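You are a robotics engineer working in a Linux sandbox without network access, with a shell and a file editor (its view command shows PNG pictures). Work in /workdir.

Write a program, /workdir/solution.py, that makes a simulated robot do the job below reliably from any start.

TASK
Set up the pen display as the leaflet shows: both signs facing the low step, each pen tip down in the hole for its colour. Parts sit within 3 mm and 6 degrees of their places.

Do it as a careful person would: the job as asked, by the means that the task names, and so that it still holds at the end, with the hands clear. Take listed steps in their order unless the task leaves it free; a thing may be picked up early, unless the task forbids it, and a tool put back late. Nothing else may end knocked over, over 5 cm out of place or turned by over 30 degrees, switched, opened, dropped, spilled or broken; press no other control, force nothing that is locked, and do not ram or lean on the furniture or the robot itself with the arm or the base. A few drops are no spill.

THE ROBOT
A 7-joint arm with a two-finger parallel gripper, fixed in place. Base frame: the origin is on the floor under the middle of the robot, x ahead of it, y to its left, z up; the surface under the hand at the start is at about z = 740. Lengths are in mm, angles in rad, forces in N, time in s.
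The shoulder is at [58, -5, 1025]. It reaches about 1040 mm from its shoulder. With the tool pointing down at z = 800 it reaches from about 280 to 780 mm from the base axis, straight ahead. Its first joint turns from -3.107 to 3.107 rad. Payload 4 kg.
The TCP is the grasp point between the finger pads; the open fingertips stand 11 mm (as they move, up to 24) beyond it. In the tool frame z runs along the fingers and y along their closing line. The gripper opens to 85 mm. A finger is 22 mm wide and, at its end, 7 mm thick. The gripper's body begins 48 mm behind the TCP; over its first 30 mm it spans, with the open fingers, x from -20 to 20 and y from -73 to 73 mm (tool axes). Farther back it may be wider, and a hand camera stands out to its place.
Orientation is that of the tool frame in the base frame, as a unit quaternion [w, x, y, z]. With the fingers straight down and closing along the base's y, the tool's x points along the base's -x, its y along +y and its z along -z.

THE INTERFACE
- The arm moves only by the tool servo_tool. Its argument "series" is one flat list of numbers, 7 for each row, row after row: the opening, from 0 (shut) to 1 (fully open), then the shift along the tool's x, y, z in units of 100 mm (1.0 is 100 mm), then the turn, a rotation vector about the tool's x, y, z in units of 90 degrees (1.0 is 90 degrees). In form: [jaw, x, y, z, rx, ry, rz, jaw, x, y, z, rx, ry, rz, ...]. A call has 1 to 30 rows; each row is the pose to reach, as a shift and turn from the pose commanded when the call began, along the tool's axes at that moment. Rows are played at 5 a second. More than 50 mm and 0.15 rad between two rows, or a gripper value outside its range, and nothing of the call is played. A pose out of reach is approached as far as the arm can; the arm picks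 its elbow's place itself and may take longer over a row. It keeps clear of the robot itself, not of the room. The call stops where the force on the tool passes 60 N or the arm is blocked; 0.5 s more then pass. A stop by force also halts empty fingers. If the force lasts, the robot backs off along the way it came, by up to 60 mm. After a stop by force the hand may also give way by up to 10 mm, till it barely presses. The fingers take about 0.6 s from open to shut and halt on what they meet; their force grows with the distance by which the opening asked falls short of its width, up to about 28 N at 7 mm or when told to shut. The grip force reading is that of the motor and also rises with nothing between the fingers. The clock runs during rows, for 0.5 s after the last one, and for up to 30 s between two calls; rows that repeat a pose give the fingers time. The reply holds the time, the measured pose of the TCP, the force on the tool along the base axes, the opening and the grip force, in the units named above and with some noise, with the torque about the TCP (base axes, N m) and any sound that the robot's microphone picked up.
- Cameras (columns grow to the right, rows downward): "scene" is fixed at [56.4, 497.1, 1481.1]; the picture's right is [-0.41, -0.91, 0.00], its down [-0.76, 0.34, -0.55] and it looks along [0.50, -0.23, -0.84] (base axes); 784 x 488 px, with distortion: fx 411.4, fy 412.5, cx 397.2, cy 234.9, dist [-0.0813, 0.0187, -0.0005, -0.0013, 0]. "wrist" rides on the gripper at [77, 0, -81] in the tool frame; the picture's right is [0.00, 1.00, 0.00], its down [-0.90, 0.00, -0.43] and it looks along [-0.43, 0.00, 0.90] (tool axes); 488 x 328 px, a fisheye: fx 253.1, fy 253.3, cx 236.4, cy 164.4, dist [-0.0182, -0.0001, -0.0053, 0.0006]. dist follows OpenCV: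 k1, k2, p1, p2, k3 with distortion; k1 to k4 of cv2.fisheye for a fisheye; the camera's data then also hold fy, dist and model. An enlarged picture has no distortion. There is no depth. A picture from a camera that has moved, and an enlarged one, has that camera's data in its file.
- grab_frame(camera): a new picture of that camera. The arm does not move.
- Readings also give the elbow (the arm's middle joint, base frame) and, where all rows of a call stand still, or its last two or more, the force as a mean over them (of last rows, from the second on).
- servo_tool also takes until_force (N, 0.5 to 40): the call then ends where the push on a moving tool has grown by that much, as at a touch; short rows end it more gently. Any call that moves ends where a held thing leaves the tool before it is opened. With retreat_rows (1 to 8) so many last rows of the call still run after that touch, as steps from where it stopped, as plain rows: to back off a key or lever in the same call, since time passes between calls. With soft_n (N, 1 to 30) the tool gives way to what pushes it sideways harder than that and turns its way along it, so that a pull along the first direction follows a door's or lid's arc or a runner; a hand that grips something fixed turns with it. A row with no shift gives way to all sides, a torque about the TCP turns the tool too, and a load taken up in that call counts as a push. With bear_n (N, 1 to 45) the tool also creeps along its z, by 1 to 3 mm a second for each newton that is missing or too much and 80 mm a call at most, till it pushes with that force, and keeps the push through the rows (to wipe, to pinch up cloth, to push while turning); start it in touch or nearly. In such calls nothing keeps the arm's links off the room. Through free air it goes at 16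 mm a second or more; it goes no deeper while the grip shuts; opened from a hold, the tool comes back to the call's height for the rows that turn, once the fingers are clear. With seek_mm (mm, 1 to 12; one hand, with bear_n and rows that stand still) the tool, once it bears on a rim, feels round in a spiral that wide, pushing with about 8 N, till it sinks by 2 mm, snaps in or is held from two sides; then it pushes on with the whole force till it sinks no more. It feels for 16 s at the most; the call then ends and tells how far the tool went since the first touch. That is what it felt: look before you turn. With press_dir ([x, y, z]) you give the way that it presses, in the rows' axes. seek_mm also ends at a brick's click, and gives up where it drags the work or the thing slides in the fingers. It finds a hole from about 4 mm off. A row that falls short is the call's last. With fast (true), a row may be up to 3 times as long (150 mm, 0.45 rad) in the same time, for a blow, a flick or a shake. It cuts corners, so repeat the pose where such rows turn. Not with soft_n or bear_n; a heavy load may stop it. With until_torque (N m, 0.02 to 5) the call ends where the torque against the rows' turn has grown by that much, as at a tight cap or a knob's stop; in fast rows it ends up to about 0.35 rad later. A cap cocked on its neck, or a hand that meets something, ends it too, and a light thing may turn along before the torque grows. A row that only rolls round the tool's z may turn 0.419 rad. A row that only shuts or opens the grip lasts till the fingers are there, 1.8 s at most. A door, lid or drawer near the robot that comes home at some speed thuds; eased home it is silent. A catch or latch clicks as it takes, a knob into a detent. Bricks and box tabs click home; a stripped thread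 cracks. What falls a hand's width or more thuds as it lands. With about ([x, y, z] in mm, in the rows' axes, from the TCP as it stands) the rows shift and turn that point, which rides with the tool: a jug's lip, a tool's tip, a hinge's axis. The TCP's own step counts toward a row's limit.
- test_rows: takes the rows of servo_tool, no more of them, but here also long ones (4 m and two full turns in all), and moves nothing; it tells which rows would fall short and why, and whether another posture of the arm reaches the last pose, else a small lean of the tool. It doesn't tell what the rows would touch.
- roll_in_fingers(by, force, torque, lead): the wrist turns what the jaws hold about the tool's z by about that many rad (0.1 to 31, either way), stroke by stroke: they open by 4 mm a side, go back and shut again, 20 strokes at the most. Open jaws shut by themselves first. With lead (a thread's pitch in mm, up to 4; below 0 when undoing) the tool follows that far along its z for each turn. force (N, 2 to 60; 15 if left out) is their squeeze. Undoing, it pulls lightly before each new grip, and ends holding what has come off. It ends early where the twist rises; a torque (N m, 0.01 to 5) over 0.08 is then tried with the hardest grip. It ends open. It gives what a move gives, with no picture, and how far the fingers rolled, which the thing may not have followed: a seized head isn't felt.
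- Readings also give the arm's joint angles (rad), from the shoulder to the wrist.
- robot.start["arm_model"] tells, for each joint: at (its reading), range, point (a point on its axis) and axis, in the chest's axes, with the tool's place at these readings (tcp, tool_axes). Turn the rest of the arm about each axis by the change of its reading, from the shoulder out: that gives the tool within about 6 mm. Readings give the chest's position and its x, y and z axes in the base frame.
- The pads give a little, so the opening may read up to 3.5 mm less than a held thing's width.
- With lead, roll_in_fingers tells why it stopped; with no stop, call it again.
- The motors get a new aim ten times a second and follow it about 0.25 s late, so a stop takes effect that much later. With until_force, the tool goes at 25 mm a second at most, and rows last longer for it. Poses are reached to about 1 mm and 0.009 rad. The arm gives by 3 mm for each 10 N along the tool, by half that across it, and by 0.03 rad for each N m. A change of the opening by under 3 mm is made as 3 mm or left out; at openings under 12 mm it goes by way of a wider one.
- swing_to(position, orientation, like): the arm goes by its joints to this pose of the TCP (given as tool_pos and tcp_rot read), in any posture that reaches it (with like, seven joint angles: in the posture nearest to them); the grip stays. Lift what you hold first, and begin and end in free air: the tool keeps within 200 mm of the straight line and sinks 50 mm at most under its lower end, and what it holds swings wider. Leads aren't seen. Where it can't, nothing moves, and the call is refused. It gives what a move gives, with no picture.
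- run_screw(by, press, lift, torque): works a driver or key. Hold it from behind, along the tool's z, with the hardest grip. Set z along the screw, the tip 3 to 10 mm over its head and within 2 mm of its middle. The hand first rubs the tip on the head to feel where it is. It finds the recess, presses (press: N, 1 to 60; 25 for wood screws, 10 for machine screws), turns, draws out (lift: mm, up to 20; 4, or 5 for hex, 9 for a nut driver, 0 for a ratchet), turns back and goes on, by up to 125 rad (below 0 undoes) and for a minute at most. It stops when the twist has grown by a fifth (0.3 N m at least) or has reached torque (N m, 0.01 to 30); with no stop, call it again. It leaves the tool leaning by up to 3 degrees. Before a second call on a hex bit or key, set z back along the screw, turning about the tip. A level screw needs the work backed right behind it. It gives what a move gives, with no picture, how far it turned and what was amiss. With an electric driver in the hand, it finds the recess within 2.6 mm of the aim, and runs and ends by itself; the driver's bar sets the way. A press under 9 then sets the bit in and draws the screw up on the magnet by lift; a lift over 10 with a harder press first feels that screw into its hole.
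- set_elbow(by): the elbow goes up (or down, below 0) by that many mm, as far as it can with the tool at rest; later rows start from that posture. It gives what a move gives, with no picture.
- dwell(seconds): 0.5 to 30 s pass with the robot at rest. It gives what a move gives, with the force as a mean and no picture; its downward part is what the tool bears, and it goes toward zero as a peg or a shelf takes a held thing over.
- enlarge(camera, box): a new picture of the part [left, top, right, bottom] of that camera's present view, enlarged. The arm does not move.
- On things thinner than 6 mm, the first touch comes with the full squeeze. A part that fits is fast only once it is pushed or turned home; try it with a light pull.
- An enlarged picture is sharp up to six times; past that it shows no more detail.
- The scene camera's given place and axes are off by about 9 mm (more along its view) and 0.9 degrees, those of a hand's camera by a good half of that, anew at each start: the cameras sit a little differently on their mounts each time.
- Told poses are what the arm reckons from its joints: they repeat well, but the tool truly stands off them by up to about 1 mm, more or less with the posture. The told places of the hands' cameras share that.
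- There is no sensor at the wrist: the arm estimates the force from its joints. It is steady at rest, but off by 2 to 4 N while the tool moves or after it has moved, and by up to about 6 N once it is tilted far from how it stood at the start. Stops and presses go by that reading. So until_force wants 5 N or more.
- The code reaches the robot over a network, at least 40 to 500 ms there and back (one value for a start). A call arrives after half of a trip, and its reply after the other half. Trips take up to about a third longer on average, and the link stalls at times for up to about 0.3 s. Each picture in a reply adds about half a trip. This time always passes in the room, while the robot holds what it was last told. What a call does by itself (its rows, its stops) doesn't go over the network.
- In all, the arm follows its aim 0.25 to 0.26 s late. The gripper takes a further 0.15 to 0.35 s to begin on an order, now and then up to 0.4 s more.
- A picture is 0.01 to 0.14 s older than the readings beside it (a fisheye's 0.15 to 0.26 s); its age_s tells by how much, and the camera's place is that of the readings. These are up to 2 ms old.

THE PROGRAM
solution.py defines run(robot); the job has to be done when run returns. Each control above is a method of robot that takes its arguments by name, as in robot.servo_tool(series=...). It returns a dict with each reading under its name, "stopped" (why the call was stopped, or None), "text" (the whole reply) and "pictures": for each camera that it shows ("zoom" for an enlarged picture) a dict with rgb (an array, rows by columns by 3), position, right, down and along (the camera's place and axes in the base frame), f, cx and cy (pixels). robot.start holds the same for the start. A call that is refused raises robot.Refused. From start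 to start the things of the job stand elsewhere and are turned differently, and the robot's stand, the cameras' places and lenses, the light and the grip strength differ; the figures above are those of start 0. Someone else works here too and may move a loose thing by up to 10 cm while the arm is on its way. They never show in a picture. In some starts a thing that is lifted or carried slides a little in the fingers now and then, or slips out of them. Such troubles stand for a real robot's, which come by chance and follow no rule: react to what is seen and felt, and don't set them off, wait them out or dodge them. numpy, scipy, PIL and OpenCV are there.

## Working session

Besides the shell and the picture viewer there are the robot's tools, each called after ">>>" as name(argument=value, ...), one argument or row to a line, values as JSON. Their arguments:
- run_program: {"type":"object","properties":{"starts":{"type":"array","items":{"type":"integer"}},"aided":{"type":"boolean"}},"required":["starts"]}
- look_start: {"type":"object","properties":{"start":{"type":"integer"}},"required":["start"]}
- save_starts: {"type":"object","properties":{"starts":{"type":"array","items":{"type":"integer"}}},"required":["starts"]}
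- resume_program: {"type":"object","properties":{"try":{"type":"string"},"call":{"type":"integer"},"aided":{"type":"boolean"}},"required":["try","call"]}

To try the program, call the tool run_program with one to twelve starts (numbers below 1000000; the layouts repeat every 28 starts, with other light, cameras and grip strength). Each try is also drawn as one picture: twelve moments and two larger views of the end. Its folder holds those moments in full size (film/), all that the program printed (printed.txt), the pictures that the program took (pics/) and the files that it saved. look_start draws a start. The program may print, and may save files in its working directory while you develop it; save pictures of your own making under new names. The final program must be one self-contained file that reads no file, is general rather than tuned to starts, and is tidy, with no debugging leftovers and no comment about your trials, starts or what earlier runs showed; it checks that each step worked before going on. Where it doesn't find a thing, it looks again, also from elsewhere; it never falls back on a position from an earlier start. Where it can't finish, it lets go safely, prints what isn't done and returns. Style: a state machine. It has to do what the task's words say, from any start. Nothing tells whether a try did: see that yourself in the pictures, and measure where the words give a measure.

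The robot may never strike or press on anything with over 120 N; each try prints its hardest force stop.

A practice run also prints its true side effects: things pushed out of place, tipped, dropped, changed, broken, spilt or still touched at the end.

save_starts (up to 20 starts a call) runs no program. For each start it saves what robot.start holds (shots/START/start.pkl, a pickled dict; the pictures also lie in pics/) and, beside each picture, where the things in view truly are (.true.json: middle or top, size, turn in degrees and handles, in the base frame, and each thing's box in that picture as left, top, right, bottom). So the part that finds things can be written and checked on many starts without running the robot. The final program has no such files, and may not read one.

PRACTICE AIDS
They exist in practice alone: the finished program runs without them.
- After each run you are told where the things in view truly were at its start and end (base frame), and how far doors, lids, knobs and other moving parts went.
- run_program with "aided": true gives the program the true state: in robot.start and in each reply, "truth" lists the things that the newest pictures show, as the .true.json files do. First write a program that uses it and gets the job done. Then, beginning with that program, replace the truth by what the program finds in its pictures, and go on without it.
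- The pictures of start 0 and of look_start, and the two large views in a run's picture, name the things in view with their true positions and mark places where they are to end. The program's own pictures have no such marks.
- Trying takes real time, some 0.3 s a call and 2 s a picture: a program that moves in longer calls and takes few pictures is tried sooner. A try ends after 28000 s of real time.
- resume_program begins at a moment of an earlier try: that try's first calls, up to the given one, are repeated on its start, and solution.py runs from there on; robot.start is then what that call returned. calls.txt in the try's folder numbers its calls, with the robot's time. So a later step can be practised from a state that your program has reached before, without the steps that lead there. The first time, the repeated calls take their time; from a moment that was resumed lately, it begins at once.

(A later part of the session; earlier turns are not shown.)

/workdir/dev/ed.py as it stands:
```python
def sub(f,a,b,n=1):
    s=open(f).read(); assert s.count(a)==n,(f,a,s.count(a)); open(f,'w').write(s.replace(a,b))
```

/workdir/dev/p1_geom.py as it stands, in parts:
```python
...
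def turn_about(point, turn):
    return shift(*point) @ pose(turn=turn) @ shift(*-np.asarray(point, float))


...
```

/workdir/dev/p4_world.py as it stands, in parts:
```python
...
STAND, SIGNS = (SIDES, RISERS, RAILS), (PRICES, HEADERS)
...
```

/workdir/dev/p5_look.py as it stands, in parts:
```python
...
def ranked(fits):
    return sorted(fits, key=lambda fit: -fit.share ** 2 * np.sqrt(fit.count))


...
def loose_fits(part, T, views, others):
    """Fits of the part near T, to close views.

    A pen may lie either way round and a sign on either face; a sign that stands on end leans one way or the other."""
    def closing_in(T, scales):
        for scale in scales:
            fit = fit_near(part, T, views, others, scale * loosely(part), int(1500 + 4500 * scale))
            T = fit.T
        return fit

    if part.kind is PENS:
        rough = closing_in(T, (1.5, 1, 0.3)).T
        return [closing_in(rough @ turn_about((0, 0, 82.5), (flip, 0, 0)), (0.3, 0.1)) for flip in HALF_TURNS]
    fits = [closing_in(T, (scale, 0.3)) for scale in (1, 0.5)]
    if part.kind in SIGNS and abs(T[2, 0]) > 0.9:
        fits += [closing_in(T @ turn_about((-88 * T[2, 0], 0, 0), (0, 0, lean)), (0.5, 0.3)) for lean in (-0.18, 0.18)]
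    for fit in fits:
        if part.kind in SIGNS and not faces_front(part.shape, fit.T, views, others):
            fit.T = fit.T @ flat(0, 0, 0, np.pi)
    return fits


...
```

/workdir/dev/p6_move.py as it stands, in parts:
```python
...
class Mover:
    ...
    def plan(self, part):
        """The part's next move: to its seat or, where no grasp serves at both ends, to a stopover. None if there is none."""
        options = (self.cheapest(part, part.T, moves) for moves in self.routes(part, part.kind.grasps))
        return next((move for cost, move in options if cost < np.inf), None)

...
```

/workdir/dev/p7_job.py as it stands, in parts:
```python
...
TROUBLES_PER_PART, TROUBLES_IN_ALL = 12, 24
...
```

```bash
cd /workdir/dev && cat p6_move.py; cat t3.py; cat off.py; cat hooks.py; cat faults.txt; cat mode.txt dbg.py lg.sh
```

```text
# ---------------------------------------------------------------- moving among the things

DRAG_OPENING = 36
SWING_HEIGHT = TABLE_Z + 440


class Transfer:
    """One move of a part: the grasp, the seat that it goes to and its pose there, in the holder's frame."""

    def __init__(self, grasp, seat, seated, cost):
        self.grasp, self.seat, self.seated, self.cost = grasp, seat, seated, cost

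    @property
    def T(self):
        return self.seat.holder.T @ self.seated


class Mover:
    """Chooses poses and ways for the hand that keep clear of the things and within the arm's reach."""

    def __init__(self, arm, world):
        self.arm, self.world = arm, world

    def body(self, T):
        """Points all over the hand at T and what it holds, with room for that to slide and swing down."""
        points = [apply(T, hand_points(round(self.arm.width))[::3])]
        for part in self.world.parts:
            if part.holder is self.arm:
                overhang = np.linalg.norm((apply(T @ part.local, part.kind.balance) - apply(T, (0, 0, 10)))[:2])
                points += [apply(T @ part.local, part.kind.points) - sag * UP for sag in (0, 20 + 1.6 * overhang)]
        return np.vstack(points)

    def rising(self, T, height):
        """The way up from T: straight as far as the arm reaches, then tipping."""
        height = max(height, 0)
        return [T, shift(0, 0, self.arm.headroom(T, height)) @ T, self.arm.reachable(shift(0, 0, height) @ T)]

    def sinking(self, T):
        """The way down to T from the hand's present height."""
        return self.rising(T, self.arm.aim[2, 3] - T[2, 3])[::-1]

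    def above(self, T, least, margin):
        """T raised until the hand is over all that stands within margin of it."""
        return self.rising(T, max(least, self.world.lift_needed(self.body(T), margin)))[-1]

    def run_up(self, pick, opening):
        """A pose behind a grasp that the hand can come straight down to, past the part itself."""
        def room(T):
            return min(self.world.gap(apply(T, hand_points(opening)) + h * UP, most=2) for h in range(0, 140, 10))

        return max((shift(0, 0, 6) @ pick @ shift(0, 0, -back) for back in (24, 36, 48)), key=room)

    def vantage(self, target, yaw, distance):
        """A pose from which the hand camera has the target in the clear part of its picture."""
        target = np.asarray(target, float)
        for far in distance + 30 * np.arange(8):
            T = self.arm.reachable(hand_down(target + (far - 81) * UP, yaw) @ shift(0.27 * far - 77), target)
            if self.world.gap(self.body(T)) > 20:
                break
        return T

    def legs_to(self, goal):
        """The way to the goal: straight if that is free, else over the things between and then down.

        The elbow may sink where the hand tips much, so that is done high up."""
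        arm, world = self.arm, self.world
        path = arm.crossing(arm.aim, goal)
        tipping = max(goal[2, 2], arm.aim[2, 2]) > -0.7 and apart(goal, arm.aim)[1] > 0.3
        if not tipping and all(world.gap(self.body(T)) >= 30 and arm.stretch(T) < 2 for T in path):
            return [path]
        level = max(TABLE_Z + 330 * tipping, *(T[2, 3] + max(world.lift_needed(self.body(T)), 0) for T in path))
        for height in level + np.array([0, 20, 40, 70]):
            across = [arm.reachable(shift(0, 0, height - T[2, 3]) @ T) for T in path]
            if all(world.gap(self.body(T)) >= 14 for T in across):
                break
        log("  way", round(min(world.gap(self.body(T)) for T in across), 1), "level", round(height))  #dbg
        return [self.rising(arm.aim, height - arm.aim[2, 3]) + across, self.rising(goal, height - goal[2, 3])[::-1]]

    def travel(self, goal):
        arm = self.arm
        for _ in range(2):
            if arm.twisted:
                arm.play(arm.through(self.rising(arm.aim, SWING_HEIGHT - arm.aim[2, 3])))
                arm.unwind(SWING_HEIGHT)
            for leg in self.legs_to(goal):
                if not arm.play(arm.through(leg) + leg[-1:]):
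                    log("  travel stop", arm.reply["stopped"], arm.joints)  #dbg
                    if np.linalg.norm(arm.force) > 15:
                        raise Trouble("the hand met something on its way")
                    break
                arm.keep_elbow_up()
            distance, angle = apart(goal, arm.T)
            if distance < 5 and angle < 0.04:
                return
            log("  travel miss", distance, angle, arm.reply["stopped"], arm.joints)  #dbg
        raise Trouble("the hand did not get there")

    # ---- choosing grasps

    def hand_cost(self, part, T, opening, lift):
        """How awkward it is to have the hand at T, and to come and go; infinite where it lacks room or reach."""
        stretch, roll = self.arm.stretch(shift(0, 0, lift) @ T), abs(self.arm.roll_at(T))
        if T[2, 2] > -0.45 or stretch > 7:
            return np.inf
        points, gap = apply(T, hand_points(opening)), 2.0
        for up, back in ((1.5, 0), (1.5, 15), (6, 24), (20, 0), (30, 30)):
            gap = self.world.gap(points + up * UP - back * T[:3, 2], part, most=gap)
            if gap < -1:
                return np.inf
        return 2 - gap + 0.3 * max(stretch + 5, 0) + 0.15 * roll + 2 * max(roll - 2.7, 0)

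    def puts(self, part, seat, grasps, onward):
        """The moves into the seat. onward(T) is the cost of what has to follow from there."""
        spins = part.kind.spins if seat is part.seat or part.kind is PENS else HALF_TURNS
        for spin in spins if seat.local[2, 2] > 0.9 else [0]:
            seated = seat.local @ flat(0, 0, 0, spin)
            rest = onward(seat.holder.T @ seated)
            for grasp in grasps if rest < np.inf else ():
                hand = seat.holder.T @ shift(0, -60 * seat.tilt) @ seated @ grasp.T
                cost = self.hand_cost(part, hand, grasp.parting, seat.sink + 8)
                looks_back = 1 + (seated @ grasp.T)[1, 0] if seat is part.seat else 0
                if cost < np.inf:
                    yield Transfer(grasp, seat, seated, rest + cost + grasp.cost + 3 * looks_back)

    def cheapest(self, part, T, moves):
        """The cheapest of the moves for a part at T, with its whole cost; infinite if none can take it there."""
        lift, best = self.world.lift_to_free(part, T), (np.inf, None)
        for move in moves:
            if move.cost < best[0]:
                cost = move.cost + self.hand_cost(part, T @ move.grasp.T, move.grasp.opening, lift)
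                cost += 4 * part.failed_grasps.count(move.grasp)
                best = min(best, (cost, move), key=lambda option: option[0])
        return best

    def routes(self, part, grasps):
        """Yields the moves into the part's seat, then those that come one, two and three new grasps before them."""
        seats, moves = [part.seat], None
        for _ in range(4):
            later = moves and [move for move in moves if move.grasp in part.kind.grasps]
            found = [move for seat in seats for move in self.puts(
                part, seat, grasps, lambda T: 0.0 if later is None else self.cheapest(part, T, later)[0])]
            moves = list({move.grasp: move for move in sorted(found, key=lambda move: -move.cost)}.values())[::-1]
            yield moves
            seats = self.world.stopovers(part)

    def plan(self, part):
        """The part's next move: to its seat or, where no grasp serves at both ends, to a stopover. None if there is none."""
        options = (self.cheapest(part, part.T, moves) for moves in self.routes(part, part.kind.grasps))
        return next((move for cost, move in options if cost < np.inf), None)

    def replan(self, part, grasp):
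        """The next move of a part that is held in this grasp. None if there is none."""
        return next((move for moves in self.routes(part, part.kind.grasps + [grasp]) for move in moves
                     if move.grasp is grasp), None)

    def drag_way(self, part):
        """Where the fingertips press on a lying part that they can't get round, and the step to drag it by; or None.

        They press behind its middle, so that its leading edge doesn't dig in. A pen goes only along its length."""
        world, top, points = self.world, part.kind.upper_face(part.T), apply(part.T, part.kind.points)
        if top[2, 2] < 0.9 or np.ptp(points @ top[:3, 2]) > 40:
            return None
        if part.kind is PENS:
            angles, holds = HALF_TURNS, [(yaw, 0, edge) for yaw in QUARTER_TURNS[1::2] for edge in (0, 7, -7)]
        else:
            angles = EIGHTH_TURNS[[2, 6, 0, 4, 1, 3, 5, 7]]
            holds = [(yaw, lean, 11 * np.sign(lean)) for yaw in (QUARTER_TURNS if part.kind is SIDES else QUARTER_TURNS[1::2])
                     for lean in (0.15, -0.15, 0.4, -0.4, 0.6, -0.6)]
        moves = [move for moves in self.routes(part, part.kind.grasps) for move in moves]
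        room = min(world.gap(points + 3 * UP, part), 1.0)
        for length in (16, 30, 45, 60, 80, 110):
            for way in (np.array([np.cos(angle), np.sin(angle), 0]) for angle in angles):
                steps = [shift(*top[:3, :3] @ way * length * k) for k in (0, 0.4, 0.8, 1)]
                if (all(world.gap(apply(step, points) + 3 * UP, part) >= room for step in steps)
                        and all(self.cheapest(part, step @ part.T, moves)[0] < np.inf for step in steps[2:])):
                    hands = [top @ hand_down(-9 * way, yaw, lean) @ shift(-edge, 0, -finger_reach(DRAG_OPENING))
                             for yaw, lean, edge in holds]
                    costs = [sum(self.hand_cost(part, step @ hand, DRAG_OPENING, 0) for step in steps) for hand in hands]
                    if min(costs) < np.inf:
                        return hands[np.argmin(costs)], steps[-1]
        return None
from off import *
def plate_samples(shape):
    normal = np.eye(3)[np.argmin(shape.high - shape.low)]
    out = np.cross(shape.tangents, normal)
    points = np.vstack([shape.points + k * out for k in (-5, 5)])[np.tile(np.linalg.norm(out, axis=1) > 0.5, 2)]
    points -= np.outer(points @ normal, normal)
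    within = ((points[:, None] > shape.boxes[:, 0]) & (points[:, None] < shape.boxes[:, 1])).all(2).any(1)
    return points[within][::5], points[~within][::5]
def hued(part, view, others):
    kind = part.kind; inside, around = plate_samples(part.shape); poses = []
    spread = doubt([14, 14, 14], [0.45] * 3, shift(*kind.balance))
    for patch in hue_patches(view, part.hue, TABLE_Z + 35, 110, others):
        if not 330 < np.linalg.norm(patch.mean(0)[:2]) < 900: continue
        for lie in kind.lies:
            for yaw in EIGHTH_TURNS:
                T = kind.lying(lie, *patch.mean(0), yaw)
                def score(tw, blur):
                    a, b = (lookup(view.field(blur, part.hue), scattered(view, T, tw, p)).mean(1) for p in (inside, around))
                    return a - b
                d = best_twists(score, spread, 1500)[:1]
                poses.append((score(d, 1.4)[0], T @ untwist(d[0])))
    return sorted(poses, key=lambda p: -p[0])
ims=[]
for run,t in (('033_start108',364),('033_start111',403),('033_start108',162),('033_start110',156),('033_start112',170)):
    ts=[x for x in state_times(run,'search') if x>100]; t=min(ts,key=lambda x:abs(x-t))
    job=load_job(run,t+0.01,'search'); W=job.world; p=job.part
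    fs=[f for tt,f in wides(run) if tt>t][:1]
    for f in fs:
        v=jview(job,f,16); o=W.solids(p); t0=time.time(); P=hued(p,v,o); t1=time.time()
        fits=ranked(hunt(p.shape,T,[v],o,loosely(p),1500) for s,T in P[:6])
        print(run,t,p.name,'%.1f %.1f'%(t1-t0,time.time()-t1),np.round([s for s,_ in P[:6]],2))
        for g in fits[:3]: print('   ',twist(g.T),round(g.share,2),g.count,W.can_be_at(p,g.T))
        ims.append(draw(v,[(p.shape,fits[0].T)],o,1))
save(ims,3)
# offline helpers
import sys, json, pickle, glob, os, time
sys.path.insert(0,'/workdir/dev')
src=''.join(open(f).read() for f in sorted(glob.glob('/workdir/dev/p[0-9]_*.py')))
exec(compile(src,'core','exec'))
np.set_printoptions(precision=3,suppress=True,linewidth=170)
def told(p):
    T=np.eye(4); T[:3,:3]=Rotation.from_matrix(np.array([p['right'],p['down'],p['along']]).T).as_matrix(); T[:3,3]=p['position']; return T
s_,c_=0.4308,0.9024
M0=np.eye(4); M0[:3,:3]=Rotation.from_matrix(np.array([[0,1,0],[-c_,0,-s_],[-s_,0,c_]]).T).as_matrix(); M0[:3,3]=[77.2,0,-81.4]
def loadpic(f):
    p=json.load(open(f[:-4]+'.json')); p['rgb']=cv2.imread(f)[:,:,::-1].copy(); return p
def wview(p,mount=None,width=85):
    if isinstance(p,str): p=loadpic(p)
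    return View(p,told(p)@inv(M0),M0.copy() if mount is None else mount,width)
def sview(p):
    if isinstance(p,str): p=loadpic(p)
    return View(p,np.eye(4),told(p))
def draw(view,items,others=(),sc=2):
    im=cv2.resize(view.rgb.astype(np.uint8),None,fx=sc,fy=sc,interpolation=cv2.INTER_CUBIC)
    for shape,T in items:
        o,w,_,pts=edge_terms(shape,T,view,others,1.5)
        u=view.pixels(apply(T,pts))
        for (x,y),ok in zip(u,(abs(o)<0.9)&(w>0.2)):
            cv2.circle(im,(int(((x+.5)*sc-.5)*16),int(((y+.5)*sc-.5)*16)),14,(0,255,0) if ok else (255,0,0),-1,cv2.LINE_AA,4)
    return im
def save(ims,nc=3,f='/workdir/dev/a.png'):
    H=max(i.shape[0] for i in ims); W=max(i.shape[1] for i in ims); nr=(len(ims)+nc-1)//nc
    M=np.zeros((H*nr,W*nc,3),np.uint8)
    for k,i in enumerate(ims):
        r,c=divmod(k,nc); M[r*H:r*H+i.shape[0],c*W:c*W+i.shape[1]]=i
    cv2.imwrite(f,M[:,:,::-1])
def truth(i):
    T={}
    for c in ('scene','wrist'):
        for t in json.load(open(f'/workdir/shots/{i}/pics/000_{c}.true.json'))['things']: T[(t['name'],tuple(t['centre']))]=t
    return list(T.values())
def log(*a): print(*a)
def true_world(i,arm):
    W=World(arm); L=truth(i); T={t['name']:t for t in L}
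    P=lambda t,z:flat(*t['centre'][:2],z,np.radians(t['yaw']))
    W.base.set(P(T['resin base'],764))
    if 'stand parts board' in T: W.parts_board.set(P(T['stand parts board'],758))
    else:
        S=[t for t in L if t['name']=='stepped side']; c=np.mean([t['centre'] for t in S],0)
        W.parts_board.set(flat(*c[:2],758,np.radians(S[0]['yaw']))@shift(37.5*(len(S)>1),-56,0))
    if 'pen and sign board' in T: W.pen_board.set(P(T['pen and sign board'],758))
    elif 'header sign' in T: W.pen_board.set(P(T['header sign'],758)@shift(0,-105,0))
    else: return None
    W.riser.set(P(T['riser block'],758))
    return W
def run_mount(run):
    for l in open(f'/workdir/runs/{run}/log.txt'):
        if 'residual' in l:
            d=np.array(l[l.rindex('[')+1:l.rindex(']')].split(),float)
            b=np.array(l[l.index('[')+1:l.index(']')].split(),float)
            st=json.load(open(f'/workdir/runs/{run}/pics/000_wrist.json'))
            return M0@untwist(d),untwist(b)
class _R: pass
def load_job(run, t, name=''):
    """the job's state as saved nearest before time t"""
    import os
    g={}; 
    src=open('/workdir/dev/hooks.py').read(); exec(src[src.index('def _shared'):src.rindex('def resume')], globals())
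    r=_R(); r.start=pickle.load(open('/workdir/shots/0/start.pkl','rb')); job=Job(r)
    fs=sorted(glob.glob(f'/workdir/runs/{run}/states/*{name}.pkl')); f=[f for f in fs if float(os.path.basename(f).split('_')[0])<=t+0.06][-1]
    load_state(job,f); job.arm.T=job.arm.aim; return job
def zooms(run):
    times=[float(l.split()[1]) for l in open(f'/workdir/runs/{run}/calls.txt') if 'enlarge' in l]
    return list(zip(times,sorted(glob.glob(f'/workdir/runs/{run}/pics/*_zoom.png'), key=lambda f:int(f.split('/')[-1].split('_')[0]))))
def jview(job,f,width):
    p=loadpic(f); return View(p,camera_pose(p)@inv(job.eyes.told_mount),job.eyes.mount,width)
def state_times(run,name):
    return [float(os.path.basename(f).split('_')[0]) for f in sorted(glob.glob(f'/workdir/runs/{run}/states/*_{name}.pkl'))]
def wides(run):
    times=[float(l.split()[1]) for l in open(f'/workdir/runs/{run}/calls.txt') if 'grab_frame' in l]
    files=sorted(glob.glob(f'/workdir/runs/{run}/pics/*_wrist.png')+glob.glob(f'/workdir/runs/{run}/pics/*_scene.png'), key=lambda f:int(f.split('/')[-1].split('_')[0]))[2:]
    return list(zip(times,files))
MODE = open("/workdir/dev/mode.txt").read().split() or [""]
START = int(os.getcwd().split("start")[-1])
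RNG = np.random.default_rng(START)
FAULTS = {}
if MODE[0] == "faults":
    FAULTS = eval(open("/workdir/dev/faults.txt").read()).get(START, {})
def true_name(p):
    return {"left side": "stepped side", "right side": "stepped side", "riser": "riser block", "low rail": "pen rail", "high rail": "pen rail"}.get(p.name, p.name.replace(" pen", " click pen"))
def truths(job):
    seen = {}
    for cam in ("scene", "wrist"):
        for t in job.robot.grab_frame(camera=cam).get("truth", []): seen[t["name"], tuple(t["centre"])] = t
    return list(seen.values())
def resume(job):
    return None
def let_slip(job, h, along=0.0):
    arm = job.arm; w = arm.width
    if along:
        goal = job.mover.above(job.hand_for(job.transfer.seat.sink + 8), 15, 25)
        rows = arm.through(job.mover.legs_to(goal)[0]); k = max(1, int(len(rows) * along))
        arm.play(rows[:k]); more = rows[k:k + 3] or [arm.aim]
    else:
        rows = arm.line(shift(0, 0, h) @ arm.aim, 30)
        more = arm.line(shift(0, 0, arm.headroom(arm.aim, h + 60)) @ arm.aim, 20, rows[-1])
        arm.play(rows)
    arm.jaw = (w + 4) / 85
    arm.play([arm.aim] * 2); job.part.lose()
    arm.play(more + more[-1:] * 2)
def hook(job, state):
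    log(f"[{job.arm.reply['t']:.0f}]", state.__name__, job.part.name if job.part else "", "J", job.arm.joints.round(1))
    if state.__name__ == "carry" and job.part.name in FAULTS:
        f = FAULTS.pop(job.part.name)
        def slip():
            let_slip(job, *f)
            raise Trouble("injected slip")
        return slip
    if state.__name__ == "choose" and "until" in FAULTS and not [k for k in FAULTS if k != "until"] and all(p.done for p in job.world.parts if p.step <= FAULTS["until"]):
        return job.park
def verdict(job):
    try:
        seen = truths(job)
        if not seen: return
        b = [t for t in seen if t["name"] == "resin base"][0]
        B = flat(*b["centre"][:2], 764, yaw_of(job.world.base.T)); out = []
        for p in job.world.parts:
            if "until" in FAULTS and p.step > FAULTS["until"]: continue
            want = apply(B @ p.seat.local, p.shape.middle)
            c = [t for t in seen if t["name"] == true_name(p)]
            if not c: out.append(p.name[:5] + "?"); continue
            t = min(c, key=lambda t: np.linalg.norm(t["centre"] - want)); d = np.linalg.norm(t["centre"] - want)
            if p in job.world.signs and abs(wrap(np.radians(t["yaw"] - b["yaw"]))) > 0.2: out.append(p.name + " BACKWARDS")
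            if d > (3.3 if p.kind is PENS else 2.8) or t["tilt"] > 4: out.append(f"{p.name} {d:.1f}mm {t['tilt']}deg")
        print("VERDICT", out or "ok", "t", round(job.arm.reply["t"]))
    except Exception as e:
        print("verdict failed", repr(e))

# ---- saving and restoring the job's state, for resume_program
def _shared(job):
    objs = [job.robot, job.arm, job.eyes, job.mover]
    for k in (SIDES, RISERS, RAILS, PRICES, HEADERS, PENS): objs += [k, k.shape] + k.grasps
    return objs + [BASE, PEN_BOARD, PARTS_BOARD, BOARD]
def save_state(job, state):
    ids = {id(o): k for k, o in enumerate(_shared(job))}
    classes = {c: c.__name__ for c in (World, Holder, Part, Seat, Transfer, Grasp)}
    class P(pickle.Pickler):
        def persistent_id(self, o):
            if isinstance(o, type) and o in classes: return classes[o]
            return ids.get(id(o))
    d = {k: getattr(job, k) for k in ("world", "part", "transfer", "origin", "attempts", "troubles", "surveyed")}
    os.makedirs("states", exist_ok=True)
    with open(f"states/{job.arm.reply['t']:07.1f}_{state.__name__}.pkl", "wb") as f:
        P(f).dump((d, job.eyes.mount, job.eyes.told_mount, job.arm.jaw, job.arm.aim, (state.__name__, job.eyes.white)))
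def load_state(job, file):
    objs = _shared(job)
    class U(pickle.Unpickler):
        def persistent_load(self, k): return globals()[k] if isinstance(k, str) else objs[k]
    d, job.eyes.mount, job.eyes.told_mount, job.arm.jaw, job.arm.aim, name = U(open(file, "rb")).load()
    name, job.eyes.white = name if isinstance(name, tuple) else (name, np.ones(3))
    job.__dict__.update(d); job.mover.world = job.world
    for p in job.world.parts: p.__dict__.setdefault("failed_grasps", [])
    return getattr(job, name)
def resume(job):
    if job.robot.start["t"] > 0.5: return load_state(job, open("/workdir/dev/resume.txt").read().strip())
_hook = hook
def hook(job, state):
    if state.__name__ in ("choose", "survey", "search", "locate", "take", "insert"): save_state(job, state)
    return _hook(job, state)
def run(robot):
    if robot.start["t"] > 0.5 and "wrist" not in robot.start.get("pictures", {}):
        robot.start["pictures"] = robot.grab_frame(camera="wrist")["pictures"]
    Job(robot).run()
{108: {"left side": (0,.55), "right side": (0,.65), "until": 1},
 109: {"price sign": (0,.42), "header sign": (0,.45), "until": 5},
 110: {"left side": (0,.45), "right side": (0,.8), "until": 1},
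 111: {"left side": (0,.25), "right side": (0,.3), "until": 1},
 112: {"left side": (0,.35), "right side": (0,.2), "until": 1},
 113: {"price sign": (0,.25), "header sign": (0,.2), "until": 5},
 114: {"price sign": (0,.33), "header sign": (0,.28), "until": 5},
 115: {"riser": (0,.3), "low rail": (0,.25), "high rail": (0,.3), "until": 4},
 116: {"riser": (0,.5), "low rail": (0,.45), "high rail": (0,.2), "until": 4},
}
faults
import time, os, pickle, glob  #dbg
np.set_printoptions(precision=3, suppress=True, linewidth=190)  #dbg
def log(*a):  #dbg
    with open("log.txt", "a") as f: print(*a, file=f)  #dbg
exec(open("/workdir/dev/hooks.py").read()) if os.path.exists("/workdir/dev/hooks.py") else None  #dbg
#!/bin/bash
# lg.sh run_dir from_pattern [n]
sed -n "/$2/,\$p" /workdir/runs/$1/log.txt | grep -v -E "^  (way|holder|print|elbow|loose|seen)" | sed 's/  */ /g' | cut -c1-${4:-170} | head -${3:-60}
```

```bash
cd /workdir/dev && sed -n 1,290p p7_job.py
```

```text
# ---------------------------------------------------------------- the job

TROUBLES_PER_PART, TROUBLES_IN_ALL = 12, 24

# Where a part is set down, attempt after attempt: steps along and across the fingers' pads.
NUDGES = [(0, 0), (0, 0), (0, 0.6), (0, -0.6), (1, 0), (-1, 0), (2, 0), (-2, 0), (0, 0)]


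class Job:
    """The state machine. Each state does one step, checks it and returns the next state, or raises Trouble."""

    def __init__(self, robot):
        self.robot = robot
        self.arm = Arm(robot)
        self.eyes = Eyes(robot, self.arm)
        self.world = World(self.arm)
        self.mover = Mover(self.arm, self.world)
        self.overviews = []
        self.part = self.transfer = self.origin = None
        self.attempts = self.troubles = 0
        self.surveyed = False

    def run(self):
        state = self.find_base
        state = resume(self) or state  #dbg
        while state:
            state = hook(self, state) or state  #dbg
            try:
                state = state()
            except (Trouble, self.robot.Refused) as trouble:
                print(f"{state.__name__} {self.part.name if self.part else ''}: {trouble}")
                log("TROUBLE", trouble, self.arm.reply["t"], self.arm.width, self.arm.reply["stopped"])  #dbg
                state = self.after_trouble(state)
        missing = [part.name for part in self.world.parts if not part.done]
        print("Not done: " + ", ".join(missing) if missing else "The pen display is set up.")
        verdict(self)  #dbg

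    def after_trouble(self, state):
        self.troubles += 1
        if self.part:
            self.part.troubles += 1
        if state in (self.approach, self.take):
            self.part.failed_grasps.append(self.transfer.grasp)
        if state == self.park:
            return None
        if (state == self.put_back and self.arm.holding) or self.troubles > TROUBLES_IN_ALL + 2:
            return self.park
        return self.recover

    # ---- looking

    def facing(self, target):
        """The yaw that keeps the wrist's present roll over the target."""
        return np.arctan2(target[1], target[0]) + np.clip(self.arm.roll_at(self.arm.T), -2.2, 2.2)

    def yaws_round(self, target, heading, count):
        """Two yaws across a heading and, as a third, one along it, in the order in which the wrist comes to them."""
        bearing = np.arctan2(target[1], target[0])
        rolls = wrap(heading + QUARTER_TURNS - bearing)
        chosen = [rolls[1], rolls[3], min(rolls[::2], key=abs)][:count]
        return bearing + np.array(sorted(chosen, reverse=bool(self.arm.roll_at(self.arm.T) > 0)))

    def go_and_see(self, target, distance, yaw=None):
        self.mover.travel(self.mover.vantage(target, self.facing(target) if yaw is None else yaw, distance))

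    def look_round(self, centre, radius):
        """Goes over centre and then round it, and yields a wide view from each place."""
        bearing = np.arctan2(centre[1], centre[0])
        spots = [(0, 0)] + [(radius * np.cos(bearing + a), radius * np.sin(bearing + a)) for a in (1.57, 3.14, -1.57, 0)]
        for k, spot in enumerate(spots):
            target = np.array([*np.add(centre[:2], spot), TABLE_Z])
            target[:2] = unit(target[:2]) * np.clip(np.linalg.norm(target[:2]), 380, 700)
            self.go_and_see(target, 420, np.arctan2(target[1], target[0]) + 1.3 * (-1) ** k)
            yield self.eyes.wide()

    def spot_holder(self, holder, views, centre, half):
        """Searches the views for the holder. Tells whether it is there."""
        shape, others = self.world.dressed(holder)
        spread = ON_TABLE if self.surveyed or holder is not self.world.base else ROUGH
        fit = find_level(holder, shape, centre, half, views, others, spread)
        log("  spot", holder.name, twist(fit.T), round(fit.share, 2), fit.count)  #dbg
        if fit.good(0.6, 100):
            holder.set(fit.T)
        return fit.good(0.6, 100)

    def find_holder(self, holder, centre, half):
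        if not any(self.spot_holder(holder, [view], centre, half) for view in self.look_round(centre, 0.6 * half)):
            raise Trouble(f"the {holder.name} is nowhere to be seen")

    def measure_holder(self, holder):
        """Fits the holder and its load to a new picture. Returns that view, or None if the holder isn't there."""
        shape, others = self.world.dressed(holder)
        view = self.eyes.close(shape, holder.T, others)
        fit = hunt(shape, flat(*holder.T[:2, 3], holder.height, yaw_of(holder.T)), [view], others, ON_TABLE)
        log("  holder", holder.name, twist(inv(holder.T) @ fit.T), round(fit.share, 2), fit.count)  #dbg
        if fit.good(0.62):
            holder.set(fit.T)
        return view if fit.good(0.62) or fit.blind else None

    def measure_part(self, part, *spreads, views=None):
        """Fits the part to the views or a new one, with more doubt only where that fits clearly better.

        Tells whether it is there."""
        others, best = self.world.solids(part), None
        views = views or [self.eyes.close(part.shape, part.T, others, 18)]
        for spread in spreads:
            fit = fit_near(part, part.T, views, others, spread)
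            if best is None or fit.share > best.share + 0.08:
                best = fit
            log("  part", twist(inv(part.T) @ fit.T), round(fit.share, 2), fit.count)  #dbg
            if best.good(0.75, 20):
                break
        seen = best.good(0.45 if part.kind is PENS else 0.6, 20)
        if seen and part.kind is not PENS:
            part.set(best.T)
        return seen or best.blind

    def measure_held(self):
        """Follows a part that has slid in the fingers, as far as the camera can tell."""
        part, tool = self.part, inv(self.part.local)
        if self.transfer.grasp.width > 20:
            self.measure_part(part, doubt([1.5, 0.5, 1.5], [0.006, 0.02, 0.006], tool),
                              doubt([5, 0.5, 7], [0.01, 0.12, 0.01], tool))
        elif part.kind is SIDES:
            others = self.world.solids(part)
            fit = fit_steps(part.T, self.eyes.close(SIDE, part.T, others, 18), others, tool)
            log("  steps", twist(inv(part.T) @ fit.T), round(fit.share, 2), fit.count)  #dbg
            part.set(fit.T)
        elif part.kind is not PENS:
            self.measure_part(part, doubt([2.5, 0.5, 0.01], [0.006, 1e-4, 0.006], shift(*tool[:3, 3])))

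    def examine(self, part, T):
        """The fit of a part that is expected near T, to pictures from several sides."""
        world, centre, pen, views = self.world, apply(T, part.shape.middle), part.kind is PENS, []
        others = world.solids(part)
        for yaw in self.yaws_round(centre, main_direction(apply(T, part.kind.points)), 3 if pen else 2):
            self.go_and_see(centre, max(250, TABLE_Z + 320 - centre[2]), yaw)
            views.append(self.eyes.close(part.shape, T, others, 50))
        for seat in world.seats_for(part) if pen else ():
            if np.linalg.norm(seat.T[:2, 3] - centre[:2]) < 60 and pen_stands(part.hue, seat.T, views, others):
                return Fit(seat.T, 1.0, 300)
        fits = loose_fits(part, T, views, others)
        for fit in fits:
            fit.T = world.rested(part, fit.T)
            log("  examine", twist(fit.T), round(fit.share, 2), fit.count, world.can_be_at(part, fit.T), round(world.gap(apply(fit.T, part.kind.points), part), 1))  #dbg
        fits = [fit for fit in fits if world.can_be_at(part, fit.T) and world.gap(apply(fit.T, part.kind.points), part) < 8]
        return ranked(fits + [Fit(T, 0, 0)])[0]

    def display_views(self, target, distance, count):
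        """Views of the display from its front and back, and a third one from a side."""
        base, views = self.world.base, []
        for yaw in self.yaws_round(target, yaw_of(base.T), count):
            self.go_and_see(target, distance, yaw)
            views.append(self.measure_holder(base))
        if not all(views):
            raise Trouble("the base is not where it was")
        return views

    def settle(self, part, seat, seated):
        """Notes the part as sitting in the seat if it was measured there. Tells whether it was."""
        miss, angle = part.kind.miss(seat.holder.T @ seated, part.T)
        log("  settle", twist(inv(seat.holder.T @ seated) @ part.T), round(miss, 2)) if miss < 5 and angle < 0.4 else 0  #dbg
        sits = miss < 1 and angle < (0.07 if seat is part.seat else 0.035)
        if sits:
            part.sit(seat, seated)
        return sits

    def found_at(self, part, T):
        """Notes where the part was found: in a seat, or loose."""
        part.rest_on(None, T)
        seats = self.world.free(self.world.rests[part.kind] + [part.seat])
        any(self.settle(part, seat, seat.local @ flat(0, 0, 0, spin))
            for seat in seats for spin in (part.kind.spins if seat is part.seat else QUARTER_TURNS))

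    # ---- states: getting to know the table

    def find_base(self):
        arm, base = self.arm, self.world.base
        self.part, self.surveyed, self.overviews = None, False, []
        found = not self.troubles and self.spot_holder(base, [self.eyes.lens], arm.T[:3, 3], 500)
        arm.play(arm.through(self.mover.rising(arm.T, TABLE_Z + 340 - arm.T[2, 3])))
        if not found:
            self.find_holder(base, arm.T[:3, 3], 500)
        return self.calibrate

    def calibrate(self):
        """Learns from six views of the base how the hand camera sits."""
        eyes, base = self.eyes, self.world.base
        centre, views, poses = base.T[:3, 3], [], []
        for distance, roll in ((400, 2.1), (400, 0), (400, -2.1), (240, -2.1), (240, 0), (240, 2.1)):
            self.go_and_see(centre, distance, np.arctan2(centre[1], centre[0]) + roll)
            if distance > 300:
                self.overviews.append(eyes.wide())
            views.append(eyes.close(BASE, base.T, [], 16))
            poses.append(find_level(base, BASE, centre, 45, views[-1:], [], 2 * ROUGH).T)
            mount, T, residual = calibrate(views, poses, eyes.told_mount)
            if residual > 2.0:
                raise Trouble("the views of the base disagree")
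            eyes.mount = mount
            base.set(T)
        log("  base", twist(T), "residual", residual, twist(inv(eyes.told_mount) @ mount))  #dbg
        for view in self.overviews:
            view.mount = eyes.mount
        return self.find_boards

    def find_boards(self):
        centre = self.world.base.centre
        for board in (self.world.pen_board, self.world.parts_board):
            if not self.spot_holder(board, self.overviews, centre, 500):
                self.find_holder(board, centre, 500)
        return self.read_pen_board

    def read_pen_board(self):
        """Tells the pens apart by their colours, and the signs' faces by their print."""
        world, board, views = self.world, self.world.pen_board, []
        for side, y in ((1, 70), (-1, -20)):
            self.go_and_see(apply(board.T, (0, y, 20)), 360, yaw_of(board.T) + side * np.pi / 2)
            views.append(self.measure_holder(board))
        if not all(views):
            raise Trouble("the pen board is not where it was")
        shares = np.array([[pen_colour(pen.hue, other.T, views, world.solids(other)) for other in world.pens]
                           for pen in world.pens])
        sockets = [world.pens[k].place for k in linear_sum_assignment(-shares)[1]]
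        log("  colours", shares[linear_sum_assignment(-shares)])  #dbg
        for pen, socket in zip(world.pens, sockets):
            pen.sit(socket, socket.local)
        for sign in world.signs:
            if not faces_front(sign.shape, sign.T, views, world.solids(sign)):
                sign.local = sign.local @ flat(0, 0, 0, np.pi)
        self.surveyed, self.part = True, world.riser
        world.riser.last_pose = world.parts_board.T @ flat(70, 60, 0, np.pi / 2)
        return self.search

    # ---- states: moving one part

    def choose(self):
        """Takes a part of the leaflet's next step that the fingers can get at. Without the stand, nothing can follow."""
        waiting = [part for part in self.world.parts if not part.done]
        hopeful = [part for part in waiting if part.troubles < TROUBLES_PER_PART]
        self.part = None
        if any(part.kind in STAND and part not in hopeful for part in waiting):
            return self.park
        if not hopeful:
            return self.inspect
        for self.part in hopeful:
            if not self.part.known:
                return self.search
        for self.part in [part for part in hopeful if part.step == hopeful[0].step]:
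            self.transfer = self.mover.plan(self.part)
            if self.transfer:
                return self.approach
        return self.drag

    def approach(self):
        """Goes over the part and makes sure that it is there."""
        part = self.part
        log("  plan", self.transfer.seat.holder.name, twist(self.transfer.seated), "grasp", twist(self.transfer.grasp.T), round(self.transfer.cost, 1))  #dbg
        self.arm.jaw = self.transfer.grasp.opening / 85
        self.mover.travel(self.mover.above(part.T @ self.transfer.grasp.T, 50, 60))
        if part.kind is PENS and part.holder and not self.measure_holder(part.holder):
            raise Trouble(f"the {part.holder.name} is not where it was")
        if not self.measure_part(part, part.kind.play, 2.5 * part.kind.play):
            raise Trouble("it is not where it was")
        return self.take

    def take(self):
        arm, part, grasp = self.arm, self.part, self.transfer.grasp
        pick, lift = part.T @ grasp.T, self.world.lift_to_free(part, part.T)
        arm.play(arm.through(self.mover.sinking(self.mover.run_up(pick, grasp.opening)), 20))
        deeper, step, force, relief = (5, 1.5, 6, 0) if grasp.shallow else (0, 5, 12, 1.5)
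        way = arm.through([shift(0, 0, 6) @ pick], 5)
        if not arm.play(way + arm.line(shift(0, 0, -deeper) @ pick, step, way[-1]) + [shift(0, 0, -deeper) @ pick], until_force=force):
            log("  touch", arm.T[:3, 3] - pick[:3, 3], arm.force)  #dbg
            if arm.T[2, 3] - pick[2, 3] > 3.5:
                raise Trouble("the fingers met something")
            arm.move(shift(0, 0, relief) @ arm.aim)
        arm.open_to(0)
        log("  grip", arm.width, arm.force, twist(inv(pick) @ arm.T))  #dbg
        if not -3.7 < arm.width - grasp.width < 2.5:
            raise Trouble("the fingers closed on something else")
        self.origin, loose = arm.T, part.place is None
        part.rest_on(arm, arm.T @ untwist(twist(inv(arm.T) @ pick) * (1, 0, 1, 0, 1, 0)) @ inv(grasp.T))
        if loose:
            self.work_free()
        arm.move(shift(0, 0, max(lift, 13 * loose)) @ self.origin, step=8)
        log("  lifted", arm.force)  #dbg
        return self.carry
```

```bash
cd /workdir/dev && sed -n 290,545p p7_job.py
```

```text
    def work_free(self):
        """Lifts a loose part a little. If it has jammed in a board, whose weight then shows, rocks it until it is out."""
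        arm, raised = self.arm, shift(0, 0, 13) @ self.origin
        arm.move(raised, step=3)
        for turn in np.array([(0.12, 0, 0), (0, 0.1, 0), (0.2, 0, 0), (0, 0, 0.1)]):
            log("  rock?", arm.force)  #dbg
            if arm.force[2] < -3.6:
                arm.play(arm.through([raised @ pose(turn=turn), raised @ pose(turn=-turn), raised, raised, raised]))

    def hand_for(self, height, aside=(0, 0, 0)):
        """The tool's pose that puts the held part so high over its seat."""
        seat = self.transfer.seat
        frame = seat.holder.T @ shift(*seat.local[:3, 3])
        tipped = frame @ turn_about((0, 0, 16), (seat.tilt, 0, 0)) @ shift(0, 0, height) @ inv(frame)
        return shift(*aside) @ tipped @ self.transfer.T @ inv(self.part.local)

    def height(self):
        balance = self.part.kind.balance
        return apply(self.part.T, balance)[2] - apply(self.transfer.T, balance)[2]

    def has_swung(self):
        return apart(self.transfer.grasp.T, inv(self.part.local))[1] > 0.12

    def lower(self, poses, force):
        """Lowers the part until it touches. A touch higher than the seat's rim shows that it has slid by so much."""
        if self.arm.play(poses, until_force=force):
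            return
        excess = self.height() - self.transfer.seat.sink - 1.5
        log("  felt", self.height(), self.arm.force, str(self.arm.reply["stopped"])[:30])  #dbg
        if excess > 32:
            raise Trouble("something is in the way")
        if excess > 1:
            self.part.set(shift(0, 0, -excess) @ self.part.T)

    def carry(self):
        """Brings the part over its seat, looks whether that is still there, and goes down to it."""
        part, seat, self.attempts = self.part, self.transfer.seat, 0
        aside = -8 * seat.holder.T[:3, 1] * (part.kind is RAILS)
        self.mover.travel(self.mover.above(self.hand_for(seat.sink + 8, aside), 15, 25))
        self.measure_held()
        if self.has_swung():
            return self.rethink
        if not self.measure_holder(seat.holder):
            return self.follow_holder
        self.lower(self.arm.through(self.mover.sinking(self.hand_for(seat.sink + 8, aside)), 5), 12)
        return self.insert

    def rethink(self):
        """Finds a new move for a part that has swung in the fingers."""
        self.part.troubles += 1
        transfer = self.mover.replan(self.part, Grasp(inv(self.part.local), self.transfer.grasp.widths))
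        if transfer is None or self.part.troubles >= TROUBLES_PER_PART:
            return self.put_back
        self.transfer = transfer
        return self.carry

    def follow_holder(self):
        """Finds the base or board again, with the part in the hand."""
        holder = self.transfer.seat.holder
        self.find_holder(holder, holder.centre, 200)
        return self.rethink

    def insert(self):
        """Lines the part up with its seat and lowers it; where it lands on a rim, lifts it for another attempt.

        A sign that stops a little high rests on a rim with one end; only if it always does has it slid in the fingers."""
        arm, part, seat = self.arm, self.part, self.transfer.seat
        pointed = part.kind is PENS and seat.sink > 0
        if self.height() < seat.sink + 5:
            arm.move(shift(0, 0, seat.sink + 8 - self.height()) @ arm.aim, step=6)
        if self.attempts == len(NUDGES):
            part.troubles += 1
            return self.put_back
        view = self.measure_holder(seat.holder)
        if not view:
            return self.follow_holder
        if pointed and (self.attempts or part.troubles):
            part.set(fit_pen_end(part.T, view, self.world.solids(part), inv(part.local)))
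            if self.has_swung():
                return self.rethink
        across = unit(arm.T[:3, 1] * (1, 1, 0))
        aside = (6 if pointed else 2) * np.dot(NUDGES[self.attempts], [np.cross(across, UP), across])
        self.attempts += 1
        arm.move(self.hand_for(seat.sink + 3, aside), step=6)
        way = [self.hand_for(seat.sink - 20, aside), self.hand_for(seat.sink - 32), self.hand_for(seat.drop)] if pointed \
            else [self.hand_for(seat.drop, aside)]
        self.lower(arm.through(way + way[-1:], 4 if pointed else 2), 8)
        log("  down ", twist(inv(self.transfer.T) @ self.part.T), seat.holder.T[:3, :3].T @ arm.force)  #dbg
        self.measure_held()
        log("  seen ", twist(inv(self.transfer.T) @ self.part.T))  #dbg
        upright = apart(self.transfer.T, part.T)[1] < 0.06 + seat.tilt
        limit = min(seat.caught, 6.0) if part in self.world.signs and self.attempts < 5 else seat.caught
        return self.release if upright and self.height() < limit else self.insert

    def release(self):
        """Lets go and draws back. Behind a tipped part there is no room: there the hand leaves toward the front."""
        arm, seat = self.arm, self.transfer.seat
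        back = arm.aim
        if seat.tilt:
            arm.open_to(self.transfer.grasp.parting, shift(*-0.8 * seat.T[:3, 1]) @ arm.aim)
            back = turn_about(apply(seat.T, (0, 0, self.part.shape.high[2] - 2.5)), (0.22 - seat.tilt) * seat.T[:3, 0]) @ arm.aim
        else:
            arm.open_to(self.transfer.grasp.parting)
        self.part.rest_on(seat.holder, self.transfer.T)
        way = self.mover.rising(back @ shift(0, 0, -30), 30)
        arm.play(arm.through([back] + way + way[-1:], 10))
        if seat is not self.part.seat:
            return self.locate
        return self.check_pen if self.part.kind is PENS else self.check

    def check(self):
        """Sees whether the part sits in its seat, a sign with its print to the front. If not, it is taken anew."""
        part, others = self.part, self.world.solids(self.part)
        views = self.display_views(part.centre, 250, 2) if part in self.world.signs else None
        if not self.measure_part(part, part.kind.play, ASKEW, views=views):
            raise Trouble("it is not in its place")
        if views and not faces_front(part.shape, part.T, views, others):
            return self.locate
        return self.choose if self.settle(part, self.transfer.seat, self.transfer.seated) else self.locate

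    def check_pen(self):
        """Sees from two sides whether the pen stands in its hole."""
        arm, pen, others = self.arm, self.part, self.world.solids(self.part)
        views = [self.eyes.close(PEN, pen.T, others, 18)]
        self.go_and_see(pen.centre, 250, yaw_of(arm.T) - np.copysign(np.pi / 2, arm.roll_at(arm.T)))
        views.append(self.eyes.close(PEN, pen.T, others, 18))
        if not pen_stands(pen.hue, pen.T, views, others):
            return self.locate
        pen.sit(pen.seat, pen.local)
        return self.choose

    # ---- states: when something has gone wrong

    def locate(self):
        """Measures a part that has been left somewhere for a new grasp."""
        self.part.troubles += 1
        fit = self.examine(self.part, self.part.T)
        if not fit.good(min(self.part.kind.clear_fit, 0.7)):
            return self.search
        self.found_at(self.part, fit.T)
        return self.choose

    def drag(self):
        """Drags a flat part with the fingertips to where they can get round it."""
        arm, part, way = self.arm, self.part, self.mover.drag_way(self.part)
        if way is None:
            part.troubles += 2
            raise Trouble("the fingers cannot get at it")
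        hand, step = way
        log("  drag", twist(hand), step[:3, 3])  #dbg
        arm.jaw = DRAG_OPENING / 85
        self.mover.travel(self.mover.above(hand, 30, 40))
        arm.play(arm.through(self.mover.sinking(shift(0, 0, 8) @ hand), 15))
        if arm.move(shift(0, 0, -6) @ hand, step=3, until_force=6):
            raise Trouble("it is not under the fingers")
        arm.play([arm.aim] * 4 + arm.line(step @ arm.aim, 3), bear_n=6, until_force=22)
        part.rest_on(None, step @ part.T)
        arm.play(arm.through(self.mover.rising(arm.aim, 45), 10))
        return self.locate

    def put_back(self):
        """Sets the part down where it was taken."""
        arm, part = self.arm, self.part
        self.mover.travel(self.mover.above(self.origin, 30, 25))
        arm.play(arm.through(self.mover.sinking(self.origin), 4), until_force=8)
        arm.open_to(self.transfer.grasp.opening)
        part.rest_on(None, part.T)
        arm.play(arm.through(self.mover.rising(arm.aim @ shift(0, 0, -30), 30), 10))
        return self.survey

    def recover(self):
        """Gets the hand clear, then carries on with the part or looks at everything again."""
        arm, part = self.arm, self.part
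        held = part is not None and part.holder is arm
        if held and arm.holding:
            return self.carry if part.troubles < TROUBLES_PER_PART and self.troubles < TROUBLES_IN_ALL else self.put_back
        if held:
            part.lose()
        elif part is not None and part.known:
            part.rest_on(None, part.T)
        arm.open_to(max(arm.width + 6, 16))
        arm.play(arm.through(self.mover.rising(arm.aim, max(45, TABLE_Z + 250 - arm.aim[2, 3])), 10))
        if self.troubles >= TROUBLES_IN_ALL:
            return self.park
        return self.survey if self.surveyed else self.find_base

    def survey(self):
        """Measures the base and the boards anew with the parts that wait on them, and finds one that has been moved."""
        for holder in self.world.holders:
            self.go_and_see(holder.centre, 400)
            if not self.measure_holder(holder):
                self.find_holder(holder, holder.centre, 200)
            for part in self.world.parts:
                if part.holder is holder and part.kind in STAND and not part.done:
                    self.measure_part(part, part.kind.play)
        return self.locate if self.part and self.part.known and self.part.troubles < TROUBLES_PER_PART else self.choose

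    def search(self):
        """Looks for the part all round its last place. A clear fit ends the search; else all the views must choose."""
        part, views, tried, fits = self.part, [], [], []
        part.lose()
        for view in self.look_round(part.last_pose[:3, 3], 220):
            views.append(view)
            guesses = guess_poses(part, view, self.world)
            log("  guesses", [(twist(g.T).round(1).tolist(), round(g.share, 2), g.count) for g in guesses[:4]])  #dbg
            for guess in guesses[:3]:
                if not any(part.kind.alike(guess.T, T) for T in tried):
                    tried.append(guess.T)
                    fit = self.examine(part, guess.T)
                    if fit.good(part.kind.clear_fit):
                        self.found_at(part, fit.T)
                        return self.choose
                    fits += [fit] * fit.good(0.62)
        if not fits:
            part.troubles += 3
            raise Trouble("it is nowhere to be seen")
        others, spread = self.world.solids(part), 0.1 * loosely(part)
        self.found_at(part, max(fits, key=lambda fit: fit.share * fit_near(part, fit.T, views, others, spread).share).T)
        return self.choose

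    # ---- states: the end

    def inspect(self):
        """Looks the whole display over. A sign or pen that has left its place is set in again."""
        world = self.world
        views = self.display_views(apply(world.base.T, (0, 0, 90)), 330, 3)
        for part in [part for part in world.signs + world.pens if part.done]:
            if part.kind is PENS:
                stays = pen_stands(part.hue, part.T, views, world.solids(part))
            else:
                fit = hunt(part.shape, part.T, views, world.solids(part), 2 * part.kind.play)
                log("  inspect", part.name, twist(inv(part.T) @ fit.T), round(fit.share, 2), fit.count)  #dbg
                stays = fit.good(0.45) and part.kind.miss(part.T, fit.T)[0] < 1.3
            if not stays:
                self.part = part
                raise Trouble("it has left its place")
        return self.park

    def park(self):
        """Leaves the hand empty, open and well over the table."""
        arm = self.arm
        if arm.holding:
            arm.move(shift(0, 0, TABLE_Z - arm.aim[2, 3]) @ arm.aim, step=5, until_force=8)
            arm.open_to(arm.width + 14)
            self.part.lose()
        arm.play(arm.through(self.mover.rising(arm.aim, TABLE_Z + 340 - arm.aim[2, 3])))
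        arm.open_to(85)
        return None


def run(robot):
    Job(robot).run()
```

```bash
cd /workdir/dev && cat ed.py && python3 - <<'E'
from ed import sub
sub('p7_job.py','''        for self.part in [part for part in hopeful if part.step == hopeful[0].step]:
            self.transfer = self.mover.plan(self.part)
            if self.transfer:
                return self.approach
        return self.drag''','''        due = [part for part in hopeful if part.step == hopeful[0].step]
        for self.part in due:
            self.transfer = self.mover.plan(self.part)
            if self.transfer:
                return self.approach
        self.part = min(due, key=lambda part: (part.place is not None, part.troubles))
        return self.drag''')
sub('p7_job.py','TROUBLES_PER_PART, TROUBLES_IN_ALL = 12, 24','TROUBLES_PER_PART, TROUBLES_IN_ALL = 20, 30')
sub('p5_look.py','''    for fit in fits:
        if part.kind in SIGNS and not faces_front''','''    if part.kind in SIGNS:
        fits.append(closing_in(ranked(fits)[0].T @ turn_about(part.shape.middle, (0, np.pi, 0)), (0.3, 0.15)))
    for fit in fits:
        if part.kind in SIGNS and not faces_front''')
sub('p5_look.py','A pen may lie either way round and a sign on either face;','A pen or sign may lie either way round, a sign on either face;')
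E
ls /workdir/runs | tail -30; for r in 033_start108 033_start109 033_start111 033_start113; do echo == $r; ls /workdir/runs/$r/states | grep -E "search|locate" | tr '\n' ' '; echo; done
```

```text
def sub(f,a,b,n=1):
    s=open(f).read(); assert s.count(a)==n,(f,a,s.count(a)); open(f,'w').write(s.replace(a,b))
029_start105
029_start23
030_start101
030_start105
030_start106
030_start107
030_start108
031_start201
031_start202
031_start203
031_start204
031_start205
031_start206
031_start207
031_start208
032_start105
032_start107
032_start108
032_start109
032_start110
032_start201
033_start108
033_start109
033_start110
033_start111
033_start112
033_start113
033_start114
033_start115
033_start116
== 033_start108
00086.1_search.pkl 00164.6_search.pkl 00268.4_locate.pkl 00364.1_search.pkl 00658.6_search.pkl 00973.6_search.pkl 01234.2_locate.pkl 01345.2_locate.pkl 
== 033_start109
00084.7_search.pkl 00386.8_search.pkl 00525.4_search.pkl 00627.4_search.pkl 00847.4_locate.pkl 00856.6_search.pkl 01078.1_search.pkl 01386.6_locate.pkl 01398.5_search.pkl 01741.8_locate.pkl 01880.9_locate.pkl 02031.2_locate.pkl 02182.5_locate.pkl 
== 033_start111
00090.4_search.pkl 00164.8_search.pkl 00304.8_locate.pkl 00402.9_search.pkl 00727.1_search.pkl 01084.5_search.pkl 
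== 033_start113
00090.5_search.pkl 00415.3_search.pkl 00489.1_locate.pkl 00530.5_locate.pkl 00574.5_locate.pkl 00620.4_locate.pkl 00693.5_locate.pkl 00761.1_locate.pkl 00852.8_locate.pkl 
```

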